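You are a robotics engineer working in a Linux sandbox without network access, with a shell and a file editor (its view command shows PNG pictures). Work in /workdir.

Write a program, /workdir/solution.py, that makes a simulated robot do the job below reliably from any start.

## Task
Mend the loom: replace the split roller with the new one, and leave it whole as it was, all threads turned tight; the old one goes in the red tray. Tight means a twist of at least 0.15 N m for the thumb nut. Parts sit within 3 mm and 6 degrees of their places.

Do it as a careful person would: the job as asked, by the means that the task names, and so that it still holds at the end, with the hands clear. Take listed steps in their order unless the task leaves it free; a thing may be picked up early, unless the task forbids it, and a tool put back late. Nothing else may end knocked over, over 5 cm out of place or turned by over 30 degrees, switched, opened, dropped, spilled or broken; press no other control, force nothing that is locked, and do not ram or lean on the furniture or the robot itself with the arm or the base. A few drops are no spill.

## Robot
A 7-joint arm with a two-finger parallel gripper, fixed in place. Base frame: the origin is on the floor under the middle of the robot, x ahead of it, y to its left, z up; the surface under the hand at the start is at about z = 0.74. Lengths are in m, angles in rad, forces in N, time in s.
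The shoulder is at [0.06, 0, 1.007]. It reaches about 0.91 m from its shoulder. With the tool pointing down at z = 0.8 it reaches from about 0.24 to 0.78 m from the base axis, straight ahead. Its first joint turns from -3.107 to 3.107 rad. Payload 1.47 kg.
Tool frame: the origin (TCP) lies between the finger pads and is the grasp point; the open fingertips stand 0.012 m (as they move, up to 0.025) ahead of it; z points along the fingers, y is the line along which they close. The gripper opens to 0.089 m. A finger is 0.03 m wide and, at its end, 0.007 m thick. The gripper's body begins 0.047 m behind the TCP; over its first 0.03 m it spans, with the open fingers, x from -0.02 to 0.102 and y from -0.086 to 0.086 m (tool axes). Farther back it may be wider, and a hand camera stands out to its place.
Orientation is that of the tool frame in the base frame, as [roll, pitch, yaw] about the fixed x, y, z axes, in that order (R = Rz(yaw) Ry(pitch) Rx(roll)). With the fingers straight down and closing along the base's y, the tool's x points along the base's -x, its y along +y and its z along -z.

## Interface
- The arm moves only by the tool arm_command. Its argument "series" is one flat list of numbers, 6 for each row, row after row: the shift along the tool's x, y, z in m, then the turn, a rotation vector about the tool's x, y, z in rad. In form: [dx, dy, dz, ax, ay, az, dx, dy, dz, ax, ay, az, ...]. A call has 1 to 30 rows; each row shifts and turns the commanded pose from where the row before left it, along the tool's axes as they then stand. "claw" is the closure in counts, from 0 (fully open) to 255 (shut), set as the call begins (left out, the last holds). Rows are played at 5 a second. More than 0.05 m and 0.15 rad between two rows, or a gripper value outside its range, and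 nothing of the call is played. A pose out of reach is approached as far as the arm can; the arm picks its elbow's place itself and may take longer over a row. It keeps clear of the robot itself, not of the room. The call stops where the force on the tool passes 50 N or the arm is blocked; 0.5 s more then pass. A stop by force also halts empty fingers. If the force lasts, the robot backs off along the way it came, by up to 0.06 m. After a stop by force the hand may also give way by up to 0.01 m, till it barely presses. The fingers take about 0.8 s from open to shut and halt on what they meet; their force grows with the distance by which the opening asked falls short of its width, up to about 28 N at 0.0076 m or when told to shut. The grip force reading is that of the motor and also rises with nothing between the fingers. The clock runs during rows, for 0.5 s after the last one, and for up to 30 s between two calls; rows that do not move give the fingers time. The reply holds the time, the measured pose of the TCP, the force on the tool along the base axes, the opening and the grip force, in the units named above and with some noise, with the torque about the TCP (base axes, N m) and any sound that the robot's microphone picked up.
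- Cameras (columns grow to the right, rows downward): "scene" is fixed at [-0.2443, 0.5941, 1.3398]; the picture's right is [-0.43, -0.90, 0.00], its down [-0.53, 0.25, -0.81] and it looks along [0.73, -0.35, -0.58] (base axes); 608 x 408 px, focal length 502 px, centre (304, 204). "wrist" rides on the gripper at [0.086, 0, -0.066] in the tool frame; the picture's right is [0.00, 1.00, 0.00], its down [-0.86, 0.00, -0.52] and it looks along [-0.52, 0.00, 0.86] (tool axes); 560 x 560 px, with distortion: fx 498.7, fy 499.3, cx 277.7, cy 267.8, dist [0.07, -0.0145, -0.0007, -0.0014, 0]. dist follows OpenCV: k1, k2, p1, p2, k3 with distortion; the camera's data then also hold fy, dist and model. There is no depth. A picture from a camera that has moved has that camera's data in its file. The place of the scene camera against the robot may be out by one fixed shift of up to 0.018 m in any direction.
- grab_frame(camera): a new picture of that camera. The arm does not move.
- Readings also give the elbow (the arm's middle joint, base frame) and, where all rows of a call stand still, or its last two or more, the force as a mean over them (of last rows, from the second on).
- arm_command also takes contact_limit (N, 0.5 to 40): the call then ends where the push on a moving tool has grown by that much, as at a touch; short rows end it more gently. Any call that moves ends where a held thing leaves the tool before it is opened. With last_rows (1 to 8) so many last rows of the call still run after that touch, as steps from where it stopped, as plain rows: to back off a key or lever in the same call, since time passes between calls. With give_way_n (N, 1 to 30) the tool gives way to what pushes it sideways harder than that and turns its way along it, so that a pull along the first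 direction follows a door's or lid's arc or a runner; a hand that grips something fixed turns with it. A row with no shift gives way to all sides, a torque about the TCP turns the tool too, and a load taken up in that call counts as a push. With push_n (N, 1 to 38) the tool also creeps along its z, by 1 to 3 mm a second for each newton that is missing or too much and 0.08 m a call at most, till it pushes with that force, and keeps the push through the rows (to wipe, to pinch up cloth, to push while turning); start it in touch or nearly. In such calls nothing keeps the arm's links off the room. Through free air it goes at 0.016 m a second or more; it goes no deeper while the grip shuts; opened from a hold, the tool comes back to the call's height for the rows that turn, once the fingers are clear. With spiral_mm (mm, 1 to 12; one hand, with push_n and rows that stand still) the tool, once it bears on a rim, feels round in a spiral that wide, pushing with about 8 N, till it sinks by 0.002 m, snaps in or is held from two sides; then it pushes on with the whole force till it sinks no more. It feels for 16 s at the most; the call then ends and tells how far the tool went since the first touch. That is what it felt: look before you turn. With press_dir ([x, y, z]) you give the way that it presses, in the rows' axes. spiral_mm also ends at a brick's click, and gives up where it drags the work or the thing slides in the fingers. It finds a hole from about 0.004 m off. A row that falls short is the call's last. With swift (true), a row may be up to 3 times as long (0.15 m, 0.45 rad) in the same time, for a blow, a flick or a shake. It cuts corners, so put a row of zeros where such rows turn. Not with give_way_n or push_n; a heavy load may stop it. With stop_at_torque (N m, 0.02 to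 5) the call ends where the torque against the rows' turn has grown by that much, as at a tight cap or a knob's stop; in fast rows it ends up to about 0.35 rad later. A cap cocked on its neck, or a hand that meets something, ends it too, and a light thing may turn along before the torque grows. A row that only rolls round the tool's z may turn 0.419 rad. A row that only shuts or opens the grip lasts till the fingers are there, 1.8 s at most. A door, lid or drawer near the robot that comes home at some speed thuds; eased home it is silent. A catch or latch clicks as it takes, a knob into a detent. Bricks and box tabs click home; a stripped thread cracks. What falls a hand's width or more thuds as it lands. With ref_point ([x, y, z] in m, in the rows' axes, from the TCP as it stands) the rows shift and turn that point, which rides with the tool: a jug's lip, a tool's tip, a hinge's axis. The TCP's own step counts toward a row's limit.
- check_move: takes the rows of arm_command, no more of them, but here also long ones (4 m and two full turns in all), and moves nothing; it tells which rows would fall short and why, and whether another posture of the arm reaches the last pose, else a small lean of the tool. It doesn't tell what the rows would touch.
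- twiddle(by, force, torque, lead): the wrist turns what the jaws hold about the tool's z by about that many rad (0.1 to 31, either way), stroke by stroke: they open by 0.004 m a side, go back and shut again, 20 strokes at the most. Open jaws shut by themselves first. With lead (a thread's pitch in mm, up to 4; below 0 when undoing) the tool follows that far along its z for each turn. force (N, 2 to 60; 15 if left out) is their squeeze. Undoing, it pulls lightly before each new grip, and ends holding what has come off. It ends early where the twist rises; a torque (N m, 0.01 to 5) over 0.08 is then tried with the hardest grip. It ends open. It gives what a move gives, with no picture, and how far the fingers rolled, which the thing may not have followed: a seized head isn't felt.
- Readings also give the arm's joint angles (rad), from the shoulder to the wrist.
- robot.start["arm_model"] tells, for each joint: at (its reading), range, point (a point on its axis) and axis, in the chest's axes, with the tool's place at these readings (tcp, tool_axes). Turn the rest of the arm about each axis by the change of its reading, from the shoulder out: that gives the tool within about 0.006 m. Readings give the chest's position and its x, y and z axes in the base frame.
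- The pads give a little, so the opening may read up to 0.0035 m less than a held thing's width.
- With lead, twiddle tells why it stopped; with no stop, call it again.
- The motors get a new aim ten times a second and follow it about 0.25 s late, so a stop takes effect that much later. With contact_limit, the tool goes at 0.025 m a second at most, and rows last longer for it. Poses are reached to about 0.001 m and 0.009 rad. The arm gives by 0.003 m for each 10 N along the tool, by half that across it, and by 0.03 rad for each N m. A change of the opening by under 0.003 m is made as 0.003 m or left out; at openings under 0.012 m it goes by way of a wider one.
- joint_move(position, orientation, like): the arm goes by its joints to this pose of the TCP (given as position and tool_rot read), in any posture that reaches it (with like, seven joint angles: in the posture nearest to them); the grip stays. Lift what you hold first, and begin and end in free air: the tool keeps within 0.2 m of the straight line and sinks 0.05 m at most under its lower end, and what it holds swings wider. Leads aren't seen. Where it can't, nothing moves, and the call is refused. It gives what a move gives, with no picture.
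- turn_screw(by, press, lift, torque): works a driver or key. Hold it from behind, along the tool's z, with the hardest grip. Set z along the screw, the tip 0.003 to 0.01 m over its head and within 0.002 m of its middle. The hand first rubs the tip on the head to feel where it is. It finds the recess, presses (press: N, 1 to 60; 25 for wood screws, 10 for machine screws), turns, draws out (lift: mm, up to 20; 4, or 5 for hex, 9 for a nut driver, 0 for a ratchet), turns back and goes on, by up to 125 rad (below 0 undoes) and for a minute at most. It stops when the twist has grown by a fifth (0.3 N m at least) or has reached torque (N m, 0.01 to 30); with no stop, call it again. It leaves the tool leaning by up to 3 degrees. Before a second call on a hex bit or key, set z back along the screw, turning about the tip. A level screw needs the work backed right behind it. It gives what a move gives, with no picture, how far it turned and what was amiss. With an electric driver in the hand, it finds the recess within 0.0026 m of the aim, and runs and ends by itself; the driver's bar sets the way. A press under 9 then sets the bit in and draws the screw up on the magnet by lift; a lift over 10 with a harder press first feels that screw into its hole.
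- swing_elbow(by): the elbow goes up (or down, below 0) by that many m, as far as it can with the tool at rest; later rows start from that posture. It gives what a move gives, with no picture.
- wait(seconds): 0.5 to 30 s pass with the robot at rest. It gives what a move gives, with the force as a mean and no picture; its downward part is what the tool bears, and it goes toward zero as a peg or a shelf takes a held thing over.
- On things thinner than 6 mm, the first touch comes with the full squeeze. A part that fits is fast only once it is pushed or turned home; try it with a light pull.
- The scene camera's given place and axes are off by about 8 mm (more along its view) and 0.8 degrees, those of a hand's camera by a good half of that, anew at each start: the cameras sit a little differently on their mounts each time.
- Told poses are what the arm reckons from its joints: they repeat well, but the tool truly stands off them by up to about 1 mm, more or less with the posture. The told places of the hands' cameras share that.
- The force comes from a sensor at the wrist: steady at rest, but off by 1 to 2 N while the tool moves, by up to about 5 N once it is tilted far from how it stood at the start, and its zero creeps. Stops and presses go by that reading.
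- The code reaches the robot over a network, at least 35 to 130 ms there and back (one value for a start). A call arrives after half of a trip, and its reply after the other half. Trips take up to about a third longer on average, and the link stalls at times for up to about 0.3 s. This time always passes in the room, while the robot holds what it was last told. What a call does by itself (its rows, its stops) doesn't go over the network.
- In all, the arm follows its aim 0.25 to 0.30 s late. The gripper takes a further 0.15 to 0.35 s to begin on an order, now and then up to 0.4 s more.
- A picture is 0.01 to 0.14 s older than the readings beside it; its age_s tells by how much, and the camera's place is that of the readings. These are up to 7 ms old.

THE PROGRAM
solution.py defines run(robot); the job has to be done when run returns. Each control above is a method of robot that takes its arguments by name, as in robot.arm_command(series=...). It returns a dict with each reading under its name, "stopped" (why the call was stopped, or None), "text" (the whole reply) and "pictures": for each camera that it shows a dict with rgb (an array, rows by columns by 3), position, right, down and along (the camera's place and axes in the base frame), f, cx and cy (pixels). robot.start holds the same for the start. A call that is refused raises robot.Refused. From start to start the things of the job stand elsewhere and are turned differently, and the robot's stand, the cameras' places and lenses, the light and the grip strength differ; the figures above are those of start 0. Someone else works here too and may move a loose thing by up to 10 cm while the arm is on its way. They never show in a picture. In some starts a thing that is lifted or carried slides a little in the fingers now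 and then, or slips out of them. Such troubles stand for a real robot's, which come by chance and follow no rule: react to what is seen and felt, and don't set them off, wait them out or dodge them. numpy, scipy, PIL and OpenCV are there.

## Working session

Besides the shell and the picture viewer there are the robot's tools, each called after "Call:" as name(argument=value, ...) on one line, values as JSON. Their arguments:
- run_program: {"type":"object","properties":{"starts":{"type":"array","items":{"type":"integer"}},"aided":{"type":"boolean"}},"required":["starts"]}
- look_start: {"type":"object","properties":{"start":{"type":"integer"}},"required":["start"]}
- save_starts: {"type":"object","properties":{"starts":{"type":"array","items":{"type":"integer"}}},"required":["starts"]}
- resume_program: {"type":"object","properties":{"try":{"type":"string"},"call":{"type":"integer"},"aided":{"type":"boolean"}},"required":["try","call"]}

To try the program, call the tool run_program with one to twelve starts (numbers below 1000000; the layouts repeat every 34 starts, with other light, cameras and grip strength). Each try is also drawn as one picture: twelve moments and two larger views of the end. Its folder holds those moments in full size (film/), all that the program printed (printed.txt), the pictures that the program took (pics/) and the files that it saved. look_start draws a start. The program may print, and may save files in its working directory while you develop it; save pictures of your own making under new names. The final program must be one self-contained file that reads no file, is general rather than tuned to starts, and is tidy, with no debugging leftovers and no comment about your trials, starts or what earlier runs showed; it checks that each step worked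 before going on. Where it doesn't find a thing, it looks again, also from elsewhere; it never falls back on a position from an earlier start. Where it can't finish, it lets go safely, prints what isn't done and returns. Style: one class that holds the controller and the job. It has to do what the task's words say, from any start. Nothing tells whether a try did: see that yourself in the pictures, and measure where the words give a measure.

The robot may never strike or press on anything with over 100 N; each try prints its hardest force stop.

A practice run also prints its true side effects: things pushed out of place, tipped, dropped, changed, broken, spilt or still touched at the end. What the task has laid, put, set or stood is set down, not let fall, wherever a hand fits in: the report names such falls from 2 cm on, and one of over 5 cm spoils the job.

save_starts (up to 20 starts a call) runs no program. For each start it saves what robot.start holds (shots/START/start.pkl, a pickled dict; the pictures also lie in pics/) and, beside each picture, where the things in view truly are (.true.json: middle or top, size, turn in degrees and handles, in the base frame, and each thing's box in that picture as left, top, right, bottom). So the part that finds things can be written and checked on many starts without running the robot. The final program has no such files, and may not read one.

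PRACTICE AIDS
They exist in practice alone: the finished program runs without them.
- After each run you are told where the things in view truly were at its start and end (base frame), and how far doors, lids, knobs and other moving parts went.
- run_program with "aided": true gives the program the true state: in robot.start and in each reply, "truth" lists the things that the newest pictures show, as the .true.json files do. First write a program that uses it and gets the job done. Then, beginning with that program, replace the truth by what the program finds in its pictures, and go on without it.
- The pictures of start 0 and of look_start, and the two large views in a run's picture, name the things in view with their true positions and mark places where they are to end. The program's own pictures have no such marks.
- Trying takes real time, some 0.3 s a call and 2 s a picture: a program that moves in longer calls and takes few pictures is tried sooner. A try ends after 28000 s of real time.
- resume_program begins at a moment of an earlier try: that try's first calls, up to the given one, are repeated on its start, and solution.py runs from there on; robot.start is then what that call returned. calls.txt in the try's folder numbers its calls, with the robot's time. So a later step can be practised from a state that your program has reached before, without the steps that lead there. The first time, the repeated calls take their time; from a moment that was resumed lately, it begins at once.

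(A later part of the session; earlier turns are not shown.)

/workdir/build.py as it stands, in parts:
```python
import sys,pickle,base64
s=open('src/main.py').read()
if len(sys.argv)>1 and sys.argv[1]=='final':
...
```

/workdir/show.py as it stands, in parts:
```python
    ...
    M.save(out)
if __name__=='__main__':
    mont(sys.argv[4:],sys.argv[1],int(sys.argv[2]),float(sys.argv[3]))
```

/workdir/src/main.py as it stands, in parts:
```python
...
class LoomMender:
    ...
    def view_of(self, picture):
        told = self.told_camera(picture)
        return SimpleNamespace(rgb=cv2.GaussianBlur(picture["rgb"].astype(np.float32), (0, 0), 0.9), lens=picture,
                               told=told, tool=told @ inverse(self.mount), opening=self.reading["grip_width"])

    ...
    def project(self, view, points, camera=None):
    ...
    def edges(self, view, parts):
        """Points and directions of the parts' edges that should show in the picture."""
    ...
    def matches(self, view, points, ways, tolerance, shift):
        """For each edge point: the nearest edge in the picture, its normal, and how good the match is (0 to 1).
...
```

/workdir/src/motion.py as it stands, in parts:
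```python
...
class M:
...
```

```bash
cd /workdir && grep -n "STEP" runs/014_start0/log.txt; awk '/STEP 7/,/STEP 8/' runs/014_start0/log.txt | cut -c1-210 | tail -95; cat runs/014_start0/printed.txt | tail -20
```

```text
55:[15 28s] STEP 1 take_off thumb nut
135:[80 152s] STEP 2 take_off thumb nut
215:[144 260s] STEP 3 take_off spring bar
251:[167 292s] STEP 4 scrap split roller
314:[201 340s] STEP 5 put_in new roller
363:[228 381s] STEP 6 put_in spring bar
450:[271 442s] STEP 7 fasten thumb nut
573:[369 591s] STEP 8 fasten thumb nut
753:[499 776s] STEP 9 fasten thumb nut
795:[529 806s] STEP 10 fasten thumb nut
834:[556 833s] STEP 11 inspect
[286 466s]     fit [36] frame 7 0.52 moved [-1.5 -0.   0.   0.   0.  -1.6] err [-0.9  2.1  0.6]
[287 467s]       . 1  [553.8 352.7 866.4] F [0.7, -0.1, -0.3] T 0.0 w 0.024 q7 -2.552 
[288 469s]       . 13 {'contact_limit': 3.0} [554.7 352.9 863.3] F [0.7, -0.3, 0.2] T -0.02 w 0.024 q7 -2.553 ["stopped in row 9: the force on the tool changed by as much as was asked; the commanded pose now li
[289 470s]       . 2  [554.2 352.6 862.9] F [0.6, -0.11, -0.18] T -0.01 w 0.024 q7 -2.553 
[290 472s]       . 8 {'contact_limit': 3.0} [554.4 352.9 860.6] F [0.7, -0.1, 0.6] T -0.01 w 0.024 q7 -2.555 ["stopped in row 7: the force on the tool changed by as much as was asked; the commanded pose now lie
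[291 473s]       . 2  [554.4 352.9 860.6] F [0.75, -0.12, 0.51] T -0.01 w 0.024 q7 -2.555 
[292 474s]       . 5 {'contact_limit': 3.0} [554.4 352.9 860.6] F [0.6, -0.3, 0.8] T -0.01 w 0.024 q7 -2.557 ["stopped in row 4: the force on the tool changed by as much as was asked; the commanded pose now lie
[293 475s]       . 2  [554.4 353.  860.6] F [0.57, -0.34, 0.65] T -0.01 w 0.024 q7 -2.557 
[294 477s]       . 5 {'contact_limit': 3.0} [554.4 352.5 860.6] F [1.0, 0.1, 0.7] T -0.01 w 0.024 q7 -2.557 ["stopped in row 5: the force on the tool changed by as much as was asked; the commanded pose now lies
[295 478s]       . 2  [554.4 352.5 860.6] F [0.97, -0.02, 0.59] T -0.01 w 0.024 q7 -2.557 
[296 479s]       . 1  [554.4 352.5 860.6] F [0.85, -0.17, 0.48] T 0.0 w 0.024 q7 -2.557 
[297 482s]       . 12 {'stop_at_torque': 0.15} [553.9 353.2 859.7] F [0.0, -0.2, 0.1] T 0.02 w 0.024 q7 1.824 
[297 482s]  > held_by_thread
[298 483s]       . 9 {'contact_limit': 3.0} [553.9 353.2 859.7] F [0.4, -0.1, -0.1] T -0.03 w 0.024 q7 1.824 ["stopped in row 5: the force on the tool changed by as much as was asked; the commanded pose now lie
[299 484s]       . 2  [553.9 353.2 859.7] F [0.58, -0.13, 0.11] T -0.02 w 0.024 q7 1.824 
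[300 486s]       . 9 {'contact_limit': 3.0} [553.9 353.2 859.7] F [0.6, -0.2, -0.2] T -0.02 w 0.024 q7 1.822 ["stopped in row 4: the force on the tool changed by as much as was asked; the commanded pose now lie
[301 487s]       . 2  [553.9 353.2 859.7] F [0.62, -0.19, 0.16] T -0.03 w 0.024 q7 1.822 
[302 488s]       . 9 {'contact_limit': 3.0} [553.9 353.2 859.7] F [0.4, -0.3, -0.1] T -0.03 w 0.024 q7 1.829 ["stopped in row 4: the force on the tool changed by as much as was asked; the commanded pose now lie
[303 489s]       . 2  [553.9 353.2 859.7] F [0.46, -0.32, 0.15] T -0.03 w 0.024 q7 1.829 
[304 491s]       . 9 {'contact_limit': 3.0} [553.9 353.2 859.7] F [0.6, -0.3, -0.3] T -0.03 w 0.024 q7 1.829 ["stopped in row 4: the force on the tool changed by as much as was asked; the commanded pose now lie
[305 492s]       . 2  [553.9 353.2 859.7] F [0.51, -0.31, 0.18] T -0.02 w 0.024 q7 1.829 
[306 492s]       . 1  [553.9 353.2 859.7] F [0.63, -0.22, 0.36] T -0.02 w 0.024 q7 1.829 
[307 493s]       . 1  [553.9 353.1 859.7] F [0.4, 2.3, 0.3] T -0.02 w 0.024 q7 1.826 
[307 493s]    = held_by_thread True
[308 494s]       . 1 {'claw': 152} [554.5 352.4 859.5] F [0.54, 0.49, 0.39] T -0.01 w 0.036 q7 1.824 
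[309 497s]       . 12  [554.5 352.2 860.3] F [0.4, -0.6, 0.4] T 0.0 w 0.036 q7 -2.585 
[310 498s]       . 1  [552.  353.4 859.2] F [0.4, -0.2, 0.5] T -0.01 w 0.036 q7 -2.573 
[311 500s]       . 1 {'claw': 255} [552.2 353.5 859.7] F [0.41, -0.34, 0.61] T -0.01 w 0.024 q7 -2.573 
[311 500s]  > tighten thumb nut
[312 502s]       . 12 {'stop_at_torque': 0.15} [552.3 351.9 858.8] F [-0.7, -3.1, 1.1] T 0.02 w 0.024 q7 1.826 
[313 504s]       . 1 {'claw': 152} [552.4 353.  858.6] F [0.38, -1.21, 0.54] T -0.01 w 0.036 q7 1.824 
[314 507s]       . 12  [552.2 353.2 858.3] F [1.4, 0.1, 0.3] T -0.01 w 0.036 q7 -2.567 
[315 508s]       . 1 {'claw': 255} [552.2 353.8 858.7] F [0.82, 0.65, 0.53] T 0.0 w 0.024 q7 -2.567 
[316 511s]       . 12 {'stop_at_torque': 0.15} [552.2 352.8 857.9] F [-0.8, 0.3, 2.7] T -0.01 w 0.024 q7 1.817 
[317 512s]       . 1 {'claw': 152} [552.2 352.7 856.9] F [0.27, 0.14, 1.49] T 0.0 w 0.036 q7 1.815 
[318 515s]       . 12  [551.8 353.6 856.8] F [0.9, 0.0, 0.5] T 0.0 w 0.036 q7 -2.574 
[319 516s]       . 1  [552.7 352.7 859.1] F [0.8, -0.1, 0.4] T -0.01 w 0.036 q7 -2.571 
[320 518s]       . 1 {'claw': 255} [552.8 352.9 859. ] F [0.84, 0.16, 0.44] T 0.0 w 0.024 q7 -2.571 
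[321 520s]       . 12 {'stop_at_torque': 0.15} [552.4 353.8 858.1] F [-2.5, -0.5, 2.3] T -0.01 w 0.024 q7 1.82 
[322 522s]       . 1 {'claw': 152} [552.4 353.8 858.1] F [0.33, 0.15, 0.51] T -0.01 w 0.036 q7 1.82 
[323 525s]       . 12  [553.  352.8 857.3] F [0.6, -0.1, 0.7] T -0.01 w 0.036 q7 -2.588 
[324 526s]       . 1  [552.8 352.7 858.1] F [0.4, 0.0, 0.3] T -0.01 w 0.036 q7 -2.588 
[325 527s]       . 1 {'claw': 255} [552.8 352.8 858. ] F [0.62, 0.08, 0.38] T 0.0 w 0.024 q7 -2.59 
[326 530s]       . 12 {'stop_at_torque': 0.15} [552.2 353.3 857.1] F [0.4, -0.2, 0.4] T -0.01 w 0.024 q7 1.808 
[327 532s]       . 1 {'claw': 152} [552.3 353.3 857.2] F [0.58, -0.04, 0.31] T -0.01 w 0.036 q7 1.808 
[328 535s]       . 12  [552.4 353.  856.9] F [0.8, -0.1, 0.4] T -0.01 w 0.036 q7 -2.587 
[329 535s]       . 1  [552.1 353.3 858.1] F [0.6, 0.2, 0.5] T -0.01 w 0.036 q7 -2.583 
[330 537s]       . 1 {'claw': 255} [552.2 352.7 858.2] F [0.42, -0.82, 0.58] T -0.01 w 0.024 q7 -2.583 
[331 540s]       . 12 {'stop_at_torque': 0.15} [552.2 352.5 857.5] F [2.3, -1.7, 0.7] T 0.01 w 0.024 q7 1.817 
[332 541s]       . 1 {'claw': 152} [552.2 352.6 857.5] F [1.11, -0.77, 0.27] T -0.01 w 0.0364 q7 1.819 
[333 544s]       . 12  [551.7 352.9 857.3] F [0.6, -0.2, 0.3] T -0.01 w 0.0364 q7 -2.597 
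[334 545s]       . 1  [552.8 353.  858.1] F [1.1, -0.6, 0.7] T -0.01 w 0.0364 q7 -2.602 
[335 546s]       . 1 {'claw': 255} [553.  353.5 858.3] F [0.82, 0.46, 0.51] T 0.0 w 0.024 q7 -2.602 
[336 549s]       . 12 {'stop_at_torque': 0.15} [552.7 354.1 857.2] F [-2.8, -0.7, 0.6] T 0.0 w 0.024 q7 1.813 
[337 550s]       . 1 {'claw': 152} [553.  353.7 856.8] F [0.13, 0.02, 0.11] T -0.01 w 0.0364 q7 1.813 
[338 554s]       . 12  [553.2 353.7 857. ] F [0.5, -0.3, 0.6] T 0.0 w 0.0364 q7 -2.601 
[339 554s]       . 1  [552.3 352.6 858.1] F [0.7, 0.1, 0.4] T 0.0 w 0.0364 q7 -2.597 
[340 556s]       . 1 {'claw': 255} [552.5 352.9 858.1] F [1.03, 0.26, 0.58] T 0.01 w 0.024 q7 -2.592 
[341 558s]       . 8 {'stop_at_torque': 0.15} [552.7 352.  857.4] F [3.9, -0.9, 0.5] T 0.01 w 0.024 q7 0.393 
[342 561s]       . 15 {'stop_at_torque': 0.15} [552.  351.8 857.3] F [0.3, -3.0, 0.3] T 0.01 w 0.024 q7 1.805 
[343 562s]       . 1 {'claw': 152} [551.9 353.3 857.3] F [0.34, -0.91, 0.54] T -0.01 w 0.0364 q7 1.805 
[344 566s]       . 12  [552.3 352.4 857.2] F [0.7, 0.0, 0.5] T -0.01 w 0.0364 q7 -2.59 
[345 566s]       . 1  [552.4 353.2 858.1] F [0.9, -0.1, 0.5] T -0.01 w 0.0364 q7 -2.587 
[346 568s]       . 1 {'claw': 255} [552.4 352.7 858.1] F [0.48, -0.51, 0.74] T -0.02 w 0.024 q7 -2.59 
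[347 571s]       . 30 {'stop_at_torque': 0.15} [552.4 352.9 857.9] F [-0.1, -0.3, 0.6] T -0.1 w 0.024 q7 -1.524 ['stopped in row 13: the torque grew by the amount asked; the commanded pose is now the measured o
[348 572s]       . 30 {'stop_at_torque': 0.15} [552.4 352.9 857.9] F [0.5, -0.1, 0.6] T 0.06 w 0.024 q7 -1.504 ['stopped in row 2: the torque grew by the amount asked; the commanded pose is now the measured one
[349 573s]       . 30 {'stop_at_torque': 0.15} [552.4 352.9 857.9] F [0.7, 0.2, 1.0] T -0.12 w 0.024 q7 -1.487 ['stopped in row 2: the torque grew by the amount asked; the commanded pose is now the measured one
[350 574s]       . 30 {'stop_at_torque': 0.15} [552.4 352.8 857.9] F [0.7, 0.3, 0.7] T -0.11 w 0.024 q7 -1.477 ['stopped in row 2: the torque grew by the amount asked; the commanded pose is now the measured one
[351 575s]       . 30 {'stop_at_torque': 0.15} [552.4 352.9 857.9] F [0.9, 0.3, 0.6] T -0.18 w 0.024 q7 -1.459 ['stopped in row 2: the torque grew by the amount asked; the commanded pose is now the measured one
[352 576s]       . 30 {'stop_at_torque': 0.15} [552.4 353.  857.9] F [1.3, 0.3, 0.6] T -0.2 w 0.024 q7 -1.44 ['stopped in row 2: the torque grew by the amount asked; the commanded pose is now the measured one']
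[353 577s]       . 30 {'stop_at_torque': 0.15} [552.4 352.9 857.9] F [0.9, 0.2, 0.6] T -0.13 w 0.024 q7 -1.426 ['stopped in row 2: the torque grew by the amount asked; the commanded pose is now the measured one
[354 578s]       . 30 {'stop_at_torque': 0.15} [552.4 352.9 857.9] F [0.5, 0.6, 0.6] T -0.16 w 0.024 q7 -1.41 ['stopped in row 2: the torque grew by the amount asked; the commanded pose is now the measured one'
[355 578s]       . 30 {'stop_at_torque': 0.15} [552.4 352.9 857.9] F [-0.2, 0.1, 1.1] T -0.17 w 0.024 q7 -1.395 ['stopped in row 2: the torque grew by the amount asked; the commanded pose is now the measured on
[356 579s]       . 30 {'stop_at_torque': 0.15} [552.4 353.  857.9] F [0.9, 0.7, 0.7] T -0.17 w 0.024 q7 -1.384 ['stopped in row 2: the torque grew by the amount asked; the commanded pose is now the measured one
[357 580s]       . 30 {'stop_at_torque': 0.15} [552.4 353.  857.9] F [0.4, 0.0, 0.8] T -0.23 w 0.024 q7 -1.367 ['stopped in row 2: the torque grew by the amount asked; the commanded pose is now the measured one
[358 581s]       . 30 {'stop_at_torque': 0.15} [552.4 353.  857.9] F [0.6, 0.4, 0.7] T -0.25 w 0.024 q7 -1.353 ['stopped in row 2: the torque grew by the amount asked; the commanded pose is now the measured one
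[359 582s]       . 30 {'stop_at_torque': 0.15} [552.4 353.1 857.9] F [0.8, 0.1, 0.7] T -0.23 w 0.024 q7 -1.339 ['stopped in row 2: the torque grew by the amount asked; the commanded pose is now the measured one
[360 583s]       . 30 {'stop_at_torque': 0.15} [552.4 353.2 857.9] F [1.0, 0.1, 0.6] T -0.25 w 0.024 q7 -1.323 ['stopped in row 2: the torque grew by the amount asked; the commanded pose is now the measured one
[361 584s]       . 30 {'stop_at_torque': 0.15} [552.4 353.3 857.9] F [1.0, 0.0, 0.7] T -0.24 w 0.024 q7 -1.306 ['stopped in row 2: the torque grew by the amount asked; the commanded pose is now the measured one
[362 585s]       . 30 {'stop_at_torque': 0.15} [552.5 353.6 857.8] F [1.0, 0.6, 0.7] T -0.15 w 0.024 q7 -1.285 ['stopped in row 2: the torque grew by the amount asked; the commanded pose is now the measured one
[363 586s]       . 30 {'stop_at_torque': 0.15} [552.5 353.7 857.8] F [0.7, 0.4, 0.7] T -0.07 w 0.024 q7 -1.272 ['stopped in row 2: the torque grew by the amount asked; the commanded pose is now the measured one
[364 586s]       . 30 {'stop_at_torque': 0.15} [552.6 354.  857.8] F [0.6, 0.6, 0.7] T -0.04 w 0.024 q7 -1.272 ['stopped in row 2: the torque grew by the amount asked; the commanded pose is now the measured one
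[365 587s]       . 30 {'stop_at_torque': 0.15} [552.6 354.1 857.8] F [0.3, 0.0, 0.8] T 0.13 w 0.024 q7 -1.267 ['stopped in row 2: the torque grew by the amount asked; the commanded pose is now the measured one'
[366 588s]       . 1  [552.7 354.5 857.8] F [0.9, 0.2, 0.8] T 0.38 w 0.0244 q7 -1.23 
[366 588s]  > let_go
[367 589s]       . 1 {'claw': 152} [552.7 354.4 857.8] F [0.89, 0.23, 0.67] T -0.01 w 0.0356 q7 -1.222 
[368 591s]       . 4  [551.8 353.6 903.4] F [0.71, 0.03, 0.69] T -0.01 w 0.0356 q7 -1.196 
[369 591s]     snap 37
[369 591s]     fit [37] frame 8 0.51 moved [-0.1 -0.5 -0.   0.   0.   2.4] err [-0.3  0.8  0.6]
[369 591s]  > sits thumb nut
[369 591s]     fit [37] nut 1 0.68 moved [-0.2  0.1 -0.3 -5.6  0.  -0. ] err [-0.   1.3 -0.1]
[369 591s]  > colour_share thumb nut
[369 591s]    = colour_share 0.9886363636363636
[369 591s]    = sits True
[369 591s] STEP 8 fasten thumb nut
Trying again: the tray is not where it was.
Trying again: the spring bar slipped out of the fingers.
Trying again: the thumb nut has slid in the fingers.
The loom is mended.
```

```bash
cd /workdir && grep -o "stopped in row.*" runs/014_start0/log.txt | sed 's/row [0-9]*/row N/; s/[0-9.]* m/X m/g' | sort | uniq -c | sort -rn | head; awk '/STEP 3/,/STEP 6/' runs/014_start0/log.txt | grep -v "snap\|colour_share" | sed 's/stopped in row \([0-9]*\): \(.\{20\}\).*/STOP \1 \2/' | cut -c1-150
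```

```text
     72 stopped in row N: the torque grew by the amount asked; the commanded pose is now theX measured one']
     45 stopped in row N: the force on the tool changed by asX much as was asked; the commanded pose now lies on the row's line, as far along as the tool got"]
      1 stopped in row N: the held thing left the tool; the commanded pose is now theX measured one']
[144 260s] STEP 3 take_off spring bar
[144 260s]  > pick spring bar
[144 260s]  > plan spring bar
[144 260s]    plan 0.0 [ 0.   0.  27.3  0.   0.   0. ] 0.032 spin 0.0 cpu 0.1
[145 264s]       . 17 {'claw': 163} [515. 314. 901.] F [0.95, -0.06, 0.17] T -0.01 w 0.032 q7 0.066 
[146 265s]       . 1  [515.1 314.  901.1] F [0.9, -0.08, -0.02] T -0.01 w 0.032 q7 0.066 
[147 265s]     fit [14] frame 7 0.56 moved [-0.  -0.1  0.1  0.   0.  -0.2] err [-0.2  0.8  1. ]
[148 266s]       . 2  [514.8 313.3 867.3] F [0.9, -0.1, 0.2] T -0.01 w 0.032 q7 0.082 
[149 268s]       . 9 {'contact_limit': 3.0} [514.8 313.  841.5] F [0.5, 0.1, 0.0] T 0.0 w 0.032 q7 0.103 
[150 270s]       . 1 {'claw': 255} [514.9 313.  841.4] F [0.81, -0.04, 0.01] T 0.0 w 0.0159 q7 0.099 
[151 272s]       . 8 {'contact_limit': 5} [515.2 312.7 870.6] F [0.8, 0.1, -0.5] T -0.01 w 0.0159 q7 0.073 
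[151 272s]  > set_down
[152 276s]       . 18  [339.5 300.  808.6] F [0.3, 1.0, -0.6] T -0.01 w 0.0159 q7 -1.285 
[153 277s]       . 1  [339.4 299.5 809. ] F [0.91, 0.01, -0.25] T -0.01 w 0.0159 q7 -1.288 
[154 277s]  > check_grip
[154 277s]     fit [15] bar 1 0.56 moved [ 0.4  0.6  0.5  4.   0.  -1.2] err [-0.5  1.2  0.6]
[154 277s]    = check_grip 0.000882326842597377
[155 279s]       . 7 {'contact_limit': 3.0} [339.1 297.7 784.6] F [0.9, 0.4, -0.3] T 0.0 w 0.0159 q7 -1.201 
[156 281s]       . 12 {'contact_limit': 3.0} [339.7 297.1 779.1] F [0.6, 0.1, 0.0] T -0.01 w 0.0159 q7 -1.18 ["STOP 7 the force on the too
[157 282s]       . 2  [339.6 297.2 779.1] F [0.79, 0.08, -0.22] T -0.01 w 0.0159 q7 -1.18 
[158 283s]       . 7 {'contact_limit': 3.0} [339.8 297.3 779.1] F [0.5, 0.0, 0.6] T -0.01 w 0.0159 q7 -1.178 ["STOP 3 the force on the too
[159 284s]       . 2  [339.9 297.3 779.1] F [0.86, 0.03, 0.17] T -0.01 w 0.0159 q7 -1.178 
[160 285s]       . 7 {'contact_limit': 3.0} [339.9 297.4 779.1] F [0.5, 0.3, 0.6] T -0.02 w 0.0159 q7 -1.178 ["STOP 3 the force on the too
[161 286s]       . 2  [340.  297.4 779.1] F [0.69, 0.1, 0.21] T -0.01 w 0.0159 q7 -1.178 
[162 287s]       . 7 {'contact_limit': 3.0} [340.  297.5 779.1] F [0.8, 0.4, 0.2] T -0.01 w 0.0159 q7 -1.178 ["STOP 3 the force on the too
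[163 288s]       . 2  [340.  297.5 779.1] F [0.8, 0.32, 0.11] T 0.0 w 0.0159 q7 -1.178 
[164 289s]       . 1  [340.  297.5 779.1] F [0.71, 0.24, 0.12] T 0.0 w 0.0159 q7 -1.178 
[164 289s]  > let_go
[165 290s]       . 1 {'claw': 163} [340.1 297.5 779.1] F [0.65, 0.23, 0.08] T -0.01 w 0.032 q7 -1.178 
[166 292s]       . 4  [338.8 297.3 823.4] F [0.55, 0.19, 0.47] T -0.01 w 0.032 q7 -1.393 
[167 292s]     fit [16] bar 1 0.64 moved [-0.4 -0.5  0.2  0.  -0.  -2.7] err [-0.6  0.9  0.5]
[167 292s] STEP 4 scrap split roller
[168 298s]       . 24 {'claw': 0} [605.  167.2 954.9] F [0.97, 0.05, -0.57] T -0.01 w 0.0888 q7 -0.476 
[169 298s]     fit [17] tray 1 0.38 moved [-0.1  2.1  0.1  0.   0.  -1.5] err [-0.4  0.   3.5]
[169 298s]  > stand_clear
[170 298s]       . 1  [604.9 167.3 954.8] F [0.69, 0.05, -0.6] T 0.01 w 0.0888 q7 -0.476 
[170 298s]  > relocate tray
[170 298s]  > find tray
[171 300s]       . 4 {'claw': 0} [ 604.   166.7 1011.8] F [0.5, -0.04, -0.4] T 0.02 w 0.0888 q7 -0.38 
[172 300s]     fit [18] tray 1 0.54 moved [-0.   0.2  0.   0.   0.   0.4] err [0.1 1.  0.5]
[172 300s]     fit [18] tray 1 0.37 moved [-0.  -4.2  0.8  0.   0.   0.5] err [-8.8 -7.9  1.3]
[172 300s]     fit [18] tray 1 0.37 moved [-0.   0.6  0.6  0.   0.   0.3] err [14.8 15.7  1. ]
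[172 300s]     fit [18] tray 1 0.26 moved [ -4.1  -0.8  -0.7   0.    0.  -17.4] err [ 14.2 -13.2  -0.3]
[173 304s]       . 6 {'claw': 0} [604.5 165.7 910.9] F [0.61, 0.18, -0.64] T -0.01 w 0.0888 q7 -0.595 
[174 304s]     fit [19] tray 1 0.49 moved [-0.  -0.3 -0.3  0.   0.  -0.6] err [0.3 1.2 0.2]
[175 306s]       . 4 {'claw': 0} [604.4 166.9 950.6] F [0.29, 0.13, -0.53] T 0.0 w 0.0888 q7 -0.445 
[176 306s]     fit [20] tray 1 0.51 moved [0.1 0.2 0.  0.  0.  0.1] err [0.1 1.1 0.2]
[176 306s]  > pick split roller
[176 306s]  > plan split roller
[176 306s]    plan 0.0 [ 0.   0.  15.7  0.   0.   0. ] 0.044 spin 0.0 cpu 0.1
[177 309s]       . 10 {'claw': 129} [534.4 294.6 869.3] F [0.4, 0.1, -0.1] T 0.0 w 0.044 q7 -0.595 
[178 310s]       . 1  [534.2 294.8 869.6] F [0.49, 0.21, 0.07] T 0.0 w 0.044 q7 -0.595 
[179 310s]     fit [21] frame 6 0.5 moved [-0.3 -0.3 -0.1  0.   0.   1.4] err [-0.6  0.7  0.8]
[180 311s]       . 2  [532.7 294.1 834.1] F [0.4, -0.2, -0.3] T -0.01 w 0.044 q7 -0.623 
[181 312s]       . 1  [533.5 295.5 833.8] F [0.7, 0.3, -0.1] T 0.0 w 0.044 q7 -0.623 
[182 312s]       . 1  [533.  294.5 834.1] F [0.7, 0.2, -0.3] T -0.01 w 0.044 q7 -0.634 
[183 315s]       . 9 {'contact_limit': 3.0} [532.8 294.6 808.6] F [0.3, 0.2, 0.0] T -0.02 w 0.044 q7 -0.646 
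[184 317s]       . 1 {'claw': 255} [533. 295. 809.] F [1.14, -0.15, 0.0] T 0.06 w 0.0276 q7 -0.642 
[185 320s]       . 11 {'contact_limit': 5} [532.5 295.3 852.4] F [0.6, 0.3, -0.3] T -0.01 w 0.0276 q7 -0.606 
[185 320s]  > set_down
[186 323s]       . 13  [643.7 177.9 815.6] F [0.8, 0.0, -0.3] T -0.01 w 0.0276 q7 -0.876 
[187 324s]       . 1  [643.4 178.3 815.7] F [0.64, 0.2, -0.54] T -0.01 w 0.0276 q7 -0.876 
[188 324s]  > check_grip
[188 324s]     fit [22] roller 1 0.64 moved [ 0.4  1.2 -0.1 10.8 -0.  -0.5] err [ 0.5  1.2 -0.1]
[188 324s]    = check_grip 0.0012832642260663962
[189 326s]       . 6 {'contact_limit': 3.0} [642.4 177.9 792.5] F [0.6, 0.3, -0.5] T -0.01 w 0.0276 q7 -0.895 
[190 328s]       . 13 {'contact_limit': 3.0} [642.3 177.6 785.5] F [0.6, 0.4, 0.5] T 0.0 w 0.0276 q7 -0.901 ["STOP 10 the force on the too
[191 329s]       . 2  [642.3 177.6 785.5] F [0.46, 0.19, 0.3] T 0.0 w 0.0276 q7 -0.901 
[192 331s]       . 6 {'contact_limit': 3.0} [642.5 177.5 785.5] F [0.6, 0.1, 0.4] T 0.0 w 0.0276 q7 -0.897 ["STOP 4 the force on the too
[193 332s]       . 2  [642.5 177.6 785.5] F [0.48, 0.14, 0.36] T 0.0 w 0.0276 q7 -0.897 
[194 333s]       . 6 {'contact_limit': 3.0} [641.9 177.9 785.5] F [0.3, 0.1, 0.6] T -0.01 w 0.0276 q7 -0.897 ["STOP 4 the force on the too
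[195 334s]       . 2  [642.1 177.9 785.5] F [0.23, 0.26, 0.41] T -0.01 w 0.0276 q7 -0.897 
[196 335s]       . 6 {'contact_limit': 3.0} [642.  177.4 785.5] F [0.6, 0.0, 0.3] T -0.01 w 0.0276 q7 -0.897 ["STOP 4 the force on the too
[197 336s]       . 2  [642.  177.5 785.5] F [0.45, 0.07, 0.4] T -0.01 w 0.0276 q7 -0.897 
[198 337s]       . 1  [642.  177.5 785.5] F [0.49, 0.15, 0.32] T -0.01 w 0.0276 q7 -0.897 
[198 337s]  > let_go
[199 338s]       . 1 {'claw': 129} [642.1 177.5 785.4] F [0.56, 0.31, 0.09] T -0.01 w 0.0444 q7 -0.899 
[200 340s]       . 4  [642.8 177.9 829.9] F [0.52, 0.35, 0.39] T -0.01 w 0.0444 q7 -0.876 
[201 340s]     fit [23] roller 1 0.68 moved [-0.8 -0.8  0.2 11.4 -0.  -3.1] err [-0.1  1.1  0.5]
[201 340s] STEP 5 put_in new roller
[201 340s]  > pick new roller
[202 345s]       . 22 {'claw': 0} [199.  419.3 926.9] F [0.25, 0.46, -0.5] T 0.01 w 0.0888 q7 0.305 
[203 345s]     fit [24] roller 1 0.87 moved [-1.1 -0.7  0.2 11.6  0.   4.1] err [-0.8  1.1  3.1]
[203 345s]  > plan new roller
[203 345s]    plan 0.0 [ 0.   0.  15.7  0.   0.   0. ] 0.044 spin 0.0 cpu 0.1
[204 348s]       . 10 {'claw': 129} [211.2 454.7 844.9] F [0.6, 0.3, 0.1] T 0.0 w 0.044 q7 -0.496 
[205 348s]       . 1  [211.3 453.9 844.6] F [0.62, 0.17, -0.03] T 0.0 w 0.044 q7 -0.497 
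[206 348s]     fit [25] roller 1 0.74 moved [ 0.4  0.6 -1.9 -9.  -0.   0.3] err [-0.5  1.8  1.2]
[207 349s]       . 2  [211.6 455.9 807.4] F [0.2, 0.0, 0.2] T 0.0 w 0.044 q7 -0.553 
[208 352s]       . 9 {'contact_limit': 3.0} [211.8 456.1 783.9] F [0.3, 0.4, 0.0] T 0.0 w 0.044 q7 -0.599 
[209 353s]       . 1 {'claw': 255} [211.7 456.1 784. ] F [0.25, 0.16, 0.2] T 0.0 w 0.0276 q7 -0.599 
[210 355s]       . 3 {'contact_limit': 5} [212.  456.6 791.7] F [0.5, 0.1, -0.2] T -0.01 w 0.0276 q7 -0.586 
[210 355s]  > insert
[211 359s]       . 20  [532.2 294.2 854.8] F [0.5, 0.2, -0.1] T -0.01 w 0.0276 q7 -0.553 
[212 360s]       . 1  [532.1 293.8 855.1] F [0.59, 0.17, -0.33] T 0.0 w 0.0276 q7 -0.555 
[213 360s]  > check_grip
[213 360s]     fit [26] roller 1 0.58 moved [ 0.4 -0.5 -1.  -7.6  0.  -0.2] err [0.2 0.7 0.6]
[213 360s]    = check_grip 0.0012251194285022677
[213 360s]     fit [26] frame 5 0.49 moved [-0.3  0.1 -0.1  0.   0.  -0.9] err [0.3 1.  0.8]
[214 361s]       . 1  [532.4 294.9 849. ] F [0.4, -0.2, -0.2] T -0.02 w 0.0276 q7 -0.557 
[215 362s]       . 1  [532.5 295.2 849.1] F [0.6, 0.0, -0.4] T -0.01 w 0.0276 q7 -0.557 
[216 368s]       . 30 {'contact_limit': 3.0} [533.6 295.5 811.1] F [1.0, 0.1, 1.2] T -0.01 w 0.0276 q7 -0.595 
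[217 369s]       . 2 {'contact_limit': 3.0} [533.8 295.6 811.2] F [-0.2, 0.1, 1.4] T 0.02 w 0.0276 q7 -0.597 ["STOP 2 the force on the too
[218 370s]       . 2  [533.2 295.2 811.4] F [0.52, -0.25, 0.73] T 0.02 w 0.0276 q7 -0.595 
[219 372s]       . 3 {'contact_limit': 3.0} [533.3 295.5 811. ] F [0.6, -0.5, 0.4] T 0.04 w 0.0276 q7 -0.595 ["STOP 3 the force on the too
[220 373s]       . 2  [533.4 295.7 811.3] F [0.67, -0.1, 0.94] T 0.0 w 0.0276 q7 -0.59 
[221 374s]       . 3 {'contact_limit': 3.0} [533.4 295.1 811.5] F [0.3, -0.1, 0.5] T 0.0 w 0.0276 q7 -0.588 ["STOP 3 the force on the too
[222 375s]       . 2  [533.6 295.2 811.5] F [0.37, -0.12, 0.26] T -0.01 w 0.0276 q7 -0.588 
[223 376s]       . 3 {'contact_limit': 3.0} [533.3 295.1 811.4] F [0.7, -0.7, 0.7] T 0.04 w 0.0276 q7 -0.592 ["STOP 3 the force on the too
[224 377s]       . 2  [533.4 295.2 811.5] F [0.43, -0.44, 0.5] T 0.03 w 0.0276 q7 -0.59 
[225 378s]       . 1  [533.5 295.2 811.5] F [0.46, -0.23, 0.47] T 0.02 w 0.0276 q7 -0.59 
[225 378s]  > let_go
[226 379s]       . 1 {'claw': 129} [533.5 295.2 811.5] F [0.59, -0.01, 0.09] T -0.01 w 0.0444 q7 -0.59 
[227 381s]       . 4  [532.8 294.8 856. ] F [0.31, -0.23, 0.33] T 0.0 w 0.0444 q7 -0.555 
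[228 381s]     fit [27] frame 5 0.48 moved [-0.1  0.1 -0.1  0.   0.   0.3] err [0.3 1.2 0.6]
[228 381s]  > sits new roller
[228 381s]     fit [27] roller 1 0.68 moved [-0.3  0.3  0.9 13.7 -0.  -3.9] err [-0.   1.6  1. ]
[228 381s]    = sits True
[228 381s] STEP 6 put_in spring bar
```

```bash
cd /workdir && awk '/STEP 9/,/STEP 10/' runs/014_start0/log.txt | grep -v "snap\|colour_share" | sed 's/stopped in row \([0-9]*\): \(.\{20\}\).*/STOP \1 \2/' | cut -c1-150; ls runs/014_start0 | head -20; tail -5 runs/014_start0/calls.txt | cut -c1-300
```

```text
[499 776s] STEP 9 fasten thumb nut
[499 776s]  > stroke_for thumb nut
[499 776s]    = stroke_for (0, 4.71238898038469)
[500 779s]       . 9 {'claw': 152} [341.5 410.  918. ] F [0.02, 0.21, 0.6] T 0.0 w 0.0356 q7 -1.3 
[501 779s]       . 1  [341.5 409.9 918. ] F [0.34, -0.07, 0.74] T 0.0 w 0.0356 q7 -1.302 
[502 779s]     fit [45] frame 9 0.61 moved [-0.  -0.2 -0.   0.   0.   0.6] err [-0.9  0.9  0.5]
[503 781s]       . 2  [340.8 409.  882.8] F [0.2, -0.4, 0.6] T -0.01 w 0.0356 q7 -1.339 
[504 782s]       . 1  [340.6 409.3 883. ] F [0.3, 0.0, 0.8] T 0.0 w 0.0356 q7 -1.347 
[505 784s]       . 9 {'contact_limit': 3.0} [341.4 409.2 857.8] F [0.3, 0.1, 0.9] T 0.0 w 0.0356 q7 -1.384 
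[506 785s]       . 1 {'claw': 255} [341.3 409.3 858. ] F [0.42, 0.06, 0.86] T -0.01 w 0.024 q7 -1.384 
[506 785s]  > tighten thumb nut
[507 786s]       . 30 {'stop_at_torque': 0.15} [341.4 409.3 857.9] F [0.6, -0.9, 1.1] T -0.11 w 0.024 q7 -1.215 ['STOP 3 the torque grew by t
[508 788s]       . 30 {'stop_at_torque': 0.15} [341.4 409.3 857.9] F [0.7, 0.2, 1.2] T -0.12 w 0.024 q7 -1.173 ['STOP 2 the torque grew by t
[509 788s]       . 30 {'stop_at_torque': 0.15} [341.4 409.4 857.9] F [0.5, 0.9, 0.9] T -0.06 w 0.024 q7 -1.155 ['STOP 2 the torque grew by t
[510 789s]       . 30 {'stop_at_torque': 0.15} [341.4 409.4 857.9] F [0.4, 0.7, 1.1] T -0.11 w 0.024 q7 -1.14 ['STOP 2 the torque grew by t
[511 790s]       . 30 {'stop_at_torque': 0.15} [341.4 409.5 857.9] F [0.5, 0.8, 0.7] T -0.18 w 0.024 q7 -1.121 ['STOP 2 the torque grew by t
[512 791s]       . 30 {'stop_at_torque': 0.15} [341.4 409.5 857.9] F [0.4, 1.0, 1.1] T -0.19 w 0.024 q7 -1.105 ['STOP 2 the torque grew by t
[513 792s]       . 30 {'stop_at_torque': 0.15} [341.4 409.5 857.9] F [-0.1, 0.1, 1.2] T -0.17 w 0.024 q7 -1.089 ['STOP 2 the torque grew by t
[514 793s]       . 30 {'stop_at_torque': 0.15} [341.4 409.5 857.9] F [-0.2, 0.2, 0.9] T -0.18 w 0.024 q7 -1.07 ['STOP 2 the torque grew by t
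[515 794s]       . 30 {'stop_at_torque': 0.15} [341.5 409.6 857.9] F [-0.1, 0.6, 0.8] T -0.18 w 0.024 q7 -1.049 ['STOP 2 the torque grew by t
[516 795s]       . 30 {'stop_at_torque': 0.15} [341.5 409.7 857.9] F [-0.2, 0.3, 1.1] T -0.23 w 0.024 q7 -1.028 ['STOP 2 the torque grew by t
[517 796s]       . 30 {'stop_at_torque': 0.15} [341.5 409.7 857.9] F [-0.1, 0.6, 0.9] T -0.2 w 0.024 q7 -1.009 ['STOP 2 the torque grew by t
[518 796s]       . 30 {'stop_at_torque': 0.15} [341.5 409.7 857.9] F [-0.4, 0.1, 1.0] T -0.21 w 0.024 q7 -0.988 ['STOP 2 the torque grew by t
[519 797s]       . 29 {'stop_at_torque': 0.15} [341.6 409.7 857.9] F [0.2, 0.5, 1.0] T -0.22 w 0.024 q7 -0.967 ['STOP 2 the torque grew by t
[520 798s]       . 29 {'stop_at_torque': 0.15} [341.6 409.6 857.9] F [0.0, 0.4, 0.8] T -0.16 w 0.024 q7 -0.948 ['STOP 2 the torque grew by t
[521 799s]       . 29 {'stop_at_torque': 0.15} [341.6 409.8 857.9] F [0.7, 1.2, 0.7] T -0.03 w 0.024 q7 -0.941 ['STOP 2 the torque grew by t
[522 800s]       . 29 {'stop_at_torque': 0.15} [341.6 409.9 857.9] F [0.0, -0.2, 1.0] T -0.05 w 0.024 q7 -0.929 ['STOP 2 the torque grew by t
[523 801s]       . 29 {'stop_at_torque': 0.15} [341.5 409.9 857.9] F [0.6, 0.6, 0.7] T 0.0 w 0.024 q7 -0.925 ['STOP 2 the torque grew by t
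[524 802s]       . 29 {'stop_at_torque': 0.15} [341.6 409.9 857.9] F [0.5, 0.1, 0.8] T 0.15 w 0.024 q7 -0.923 ['STOP 2 the torque grew by t
[525 802s]       . 1  [341.6 410.  857.9] F [1.2, -0.2, 0.7] T 0.33 w 0.0244 q7 -0.888 
[526 803s]       . 1  [341.7 409.9 857.9] F [0.7, -0.1, 1.0] T 0.34 w 0.0248 q7 -0.843 
[526 803s]  > let_go
[527 804s]       . 1 {'claw': 152} [341.7 409.9 857.9] F [0.41, 0.0, 0.73] T 0.0 w 0.036 q7 -0.831 
[528 806s]       . 4  [341.2 409.5 902.7] F [0.31, -0.1, 1.03] T -0.01 w 0.036 q7 -0.78 
[529 806s]     fit [46] frame 9 0.61 moved [-0.   0.1 -0.   0.   0.   0.2] err [0.1 1.  0.4]
[529 806s]  > sits thumb nut
[529 806s]     fit [46] nut 1 0.73 moved [-0.   0.1 -0.  -5.2 -0.   0. ] err [ 0.   1.3 -0.1]
[529 806s]    = sits True
[529 806s] STEP 10 fasten thumb nut
calls.txt
film
film.png
log.txt
pics
printed.txt
solution.py
state1.pkl
state10.pkl
state11.pkl
state2.pkl
state3.pkl
state4.pkl
state5.pkl
state6.pkl
state7.pkl
state8.pkl
state9.pkl
v001.pkl
v002.pkl
556 832.8 s grab_frame
557 835.5 s arm_command
558 835.5 s grab_frame
559 838.4 s arm_command
560 838.5 s grab_frame
```

```bash
cd /workdir && cat > viz.py <<'EOF'
import sys,pickle,importlib.util,cv2,numpy as np
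from types import SimpleNamespace as NS
spec=importlib.util.spec_from_file_location('main','src/main.py'); M=importlib.util.module_from_spec(spec); spec.loader.exec_module(M)
np.set_printoptions(suppress=True,precision=2,linewidth=200)
def load(run,n):
    d=pickle.load(open(f'runs/{run}/v{n:03d}.pkl','rb'))
    m=object.__new__(M.LoomMender); m.mount=d['mount']; m.camera_error=d['error']; m.parts=[NS(**p) for p in d['parts']]
    g=lambda k:next((p for p in m.parts if p.name==k),None)
    m.board,m.loom,m.tray,m.new,m.old=g('board'),g('loom'),g('tray'),g('new roller'),g('split roller')
    m.in_hand=d['in_hand']; m.held=m.parts[d['held'][0]] if d['held'] else None
    m.reading={'grip_width':d['opening']}
    lens=dict(d['lens']); lens['rgb']=cv2.imdecode(lens['rgb'],1)[...,::-1].copy()
    v=m.view_of(lens); v.truth=d['truth']; v.raw=lens['rgb']
    return m,v
def draw(m,v,parts=None,scale=2,crop=None):
    im=cv2.resize(v.raw[...,::-1].copy(),None,fx=scale,fy=scale,interpolation=cv2.INTER_CUBIC)
    parts=[p for p in (m.parts if parts is None else parts) if p.pose is not None]
    if parts:
        pts,ways=m.edges(v,parts)
        if len(pts):
            _,_,q=m.matches(v,pts,ways,1.2,0)
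            for p,k in zip(m.project(v,pts),q):
                cv2.circle(im,tuple(np.rint((p+.5)*scale-.5).astype(int)),1,(0,255,0) if k>.4 else (255,0,255),-1)
    if crop: im=im[crop[1]*scale:crop[3]*scale,crop[0]*scale:crop[2]*scale]
    return im
def sheet(ims,cols,path):
    h=max(i.shape[0] for i in ims); w=max(i.shape[1] for i in ims)
    out=np.zeros((h*((len(ims)+cols-1)//cols),w*cols,3),np.uint8)
    for k,i in enumerate(ims): out[k//cols*h:k//cols*h+i.shape[0],k%cols*w:k%cols*w+i.shape[1]]=i
    cv2.imwrite(path,out)
if __name__=='__main__':
    ims=[]
    for a in sys.argv[2:]:
        m,v=load(sys.argv[1],int(a)); ims.append(draw(m,v,scale=1))
    sheet(ims,min(3,len(ims)),'o.png')
EOF
python - <<'EOF'
from viz import *
m,v=load('014_start0',20); a=draw(m,v,[m.tray],2,(80,80,480,480))
m,v=load('014_start0',22); b=draw(m,v,[m.tray],2,(80,0,480,400))
sheet([a,b],2,'o.png')
print([t for t in v.truth if 'tray' in t['name']])
EOF
```

```text
[{'name': 'scrap tray', 'top': [0.643, 0.177, 0.756], 'size': [0.094, 0.164], 'yaw': -45.0}, {'name': 'red tray', 'centre': [0.643, 0.177, 0.763], 'size': [0.1, 0.17, 0.022], 'yaw': -45.0, 'tilt': 0, 'foot_top_z': [0.752, 0.774]}]
```

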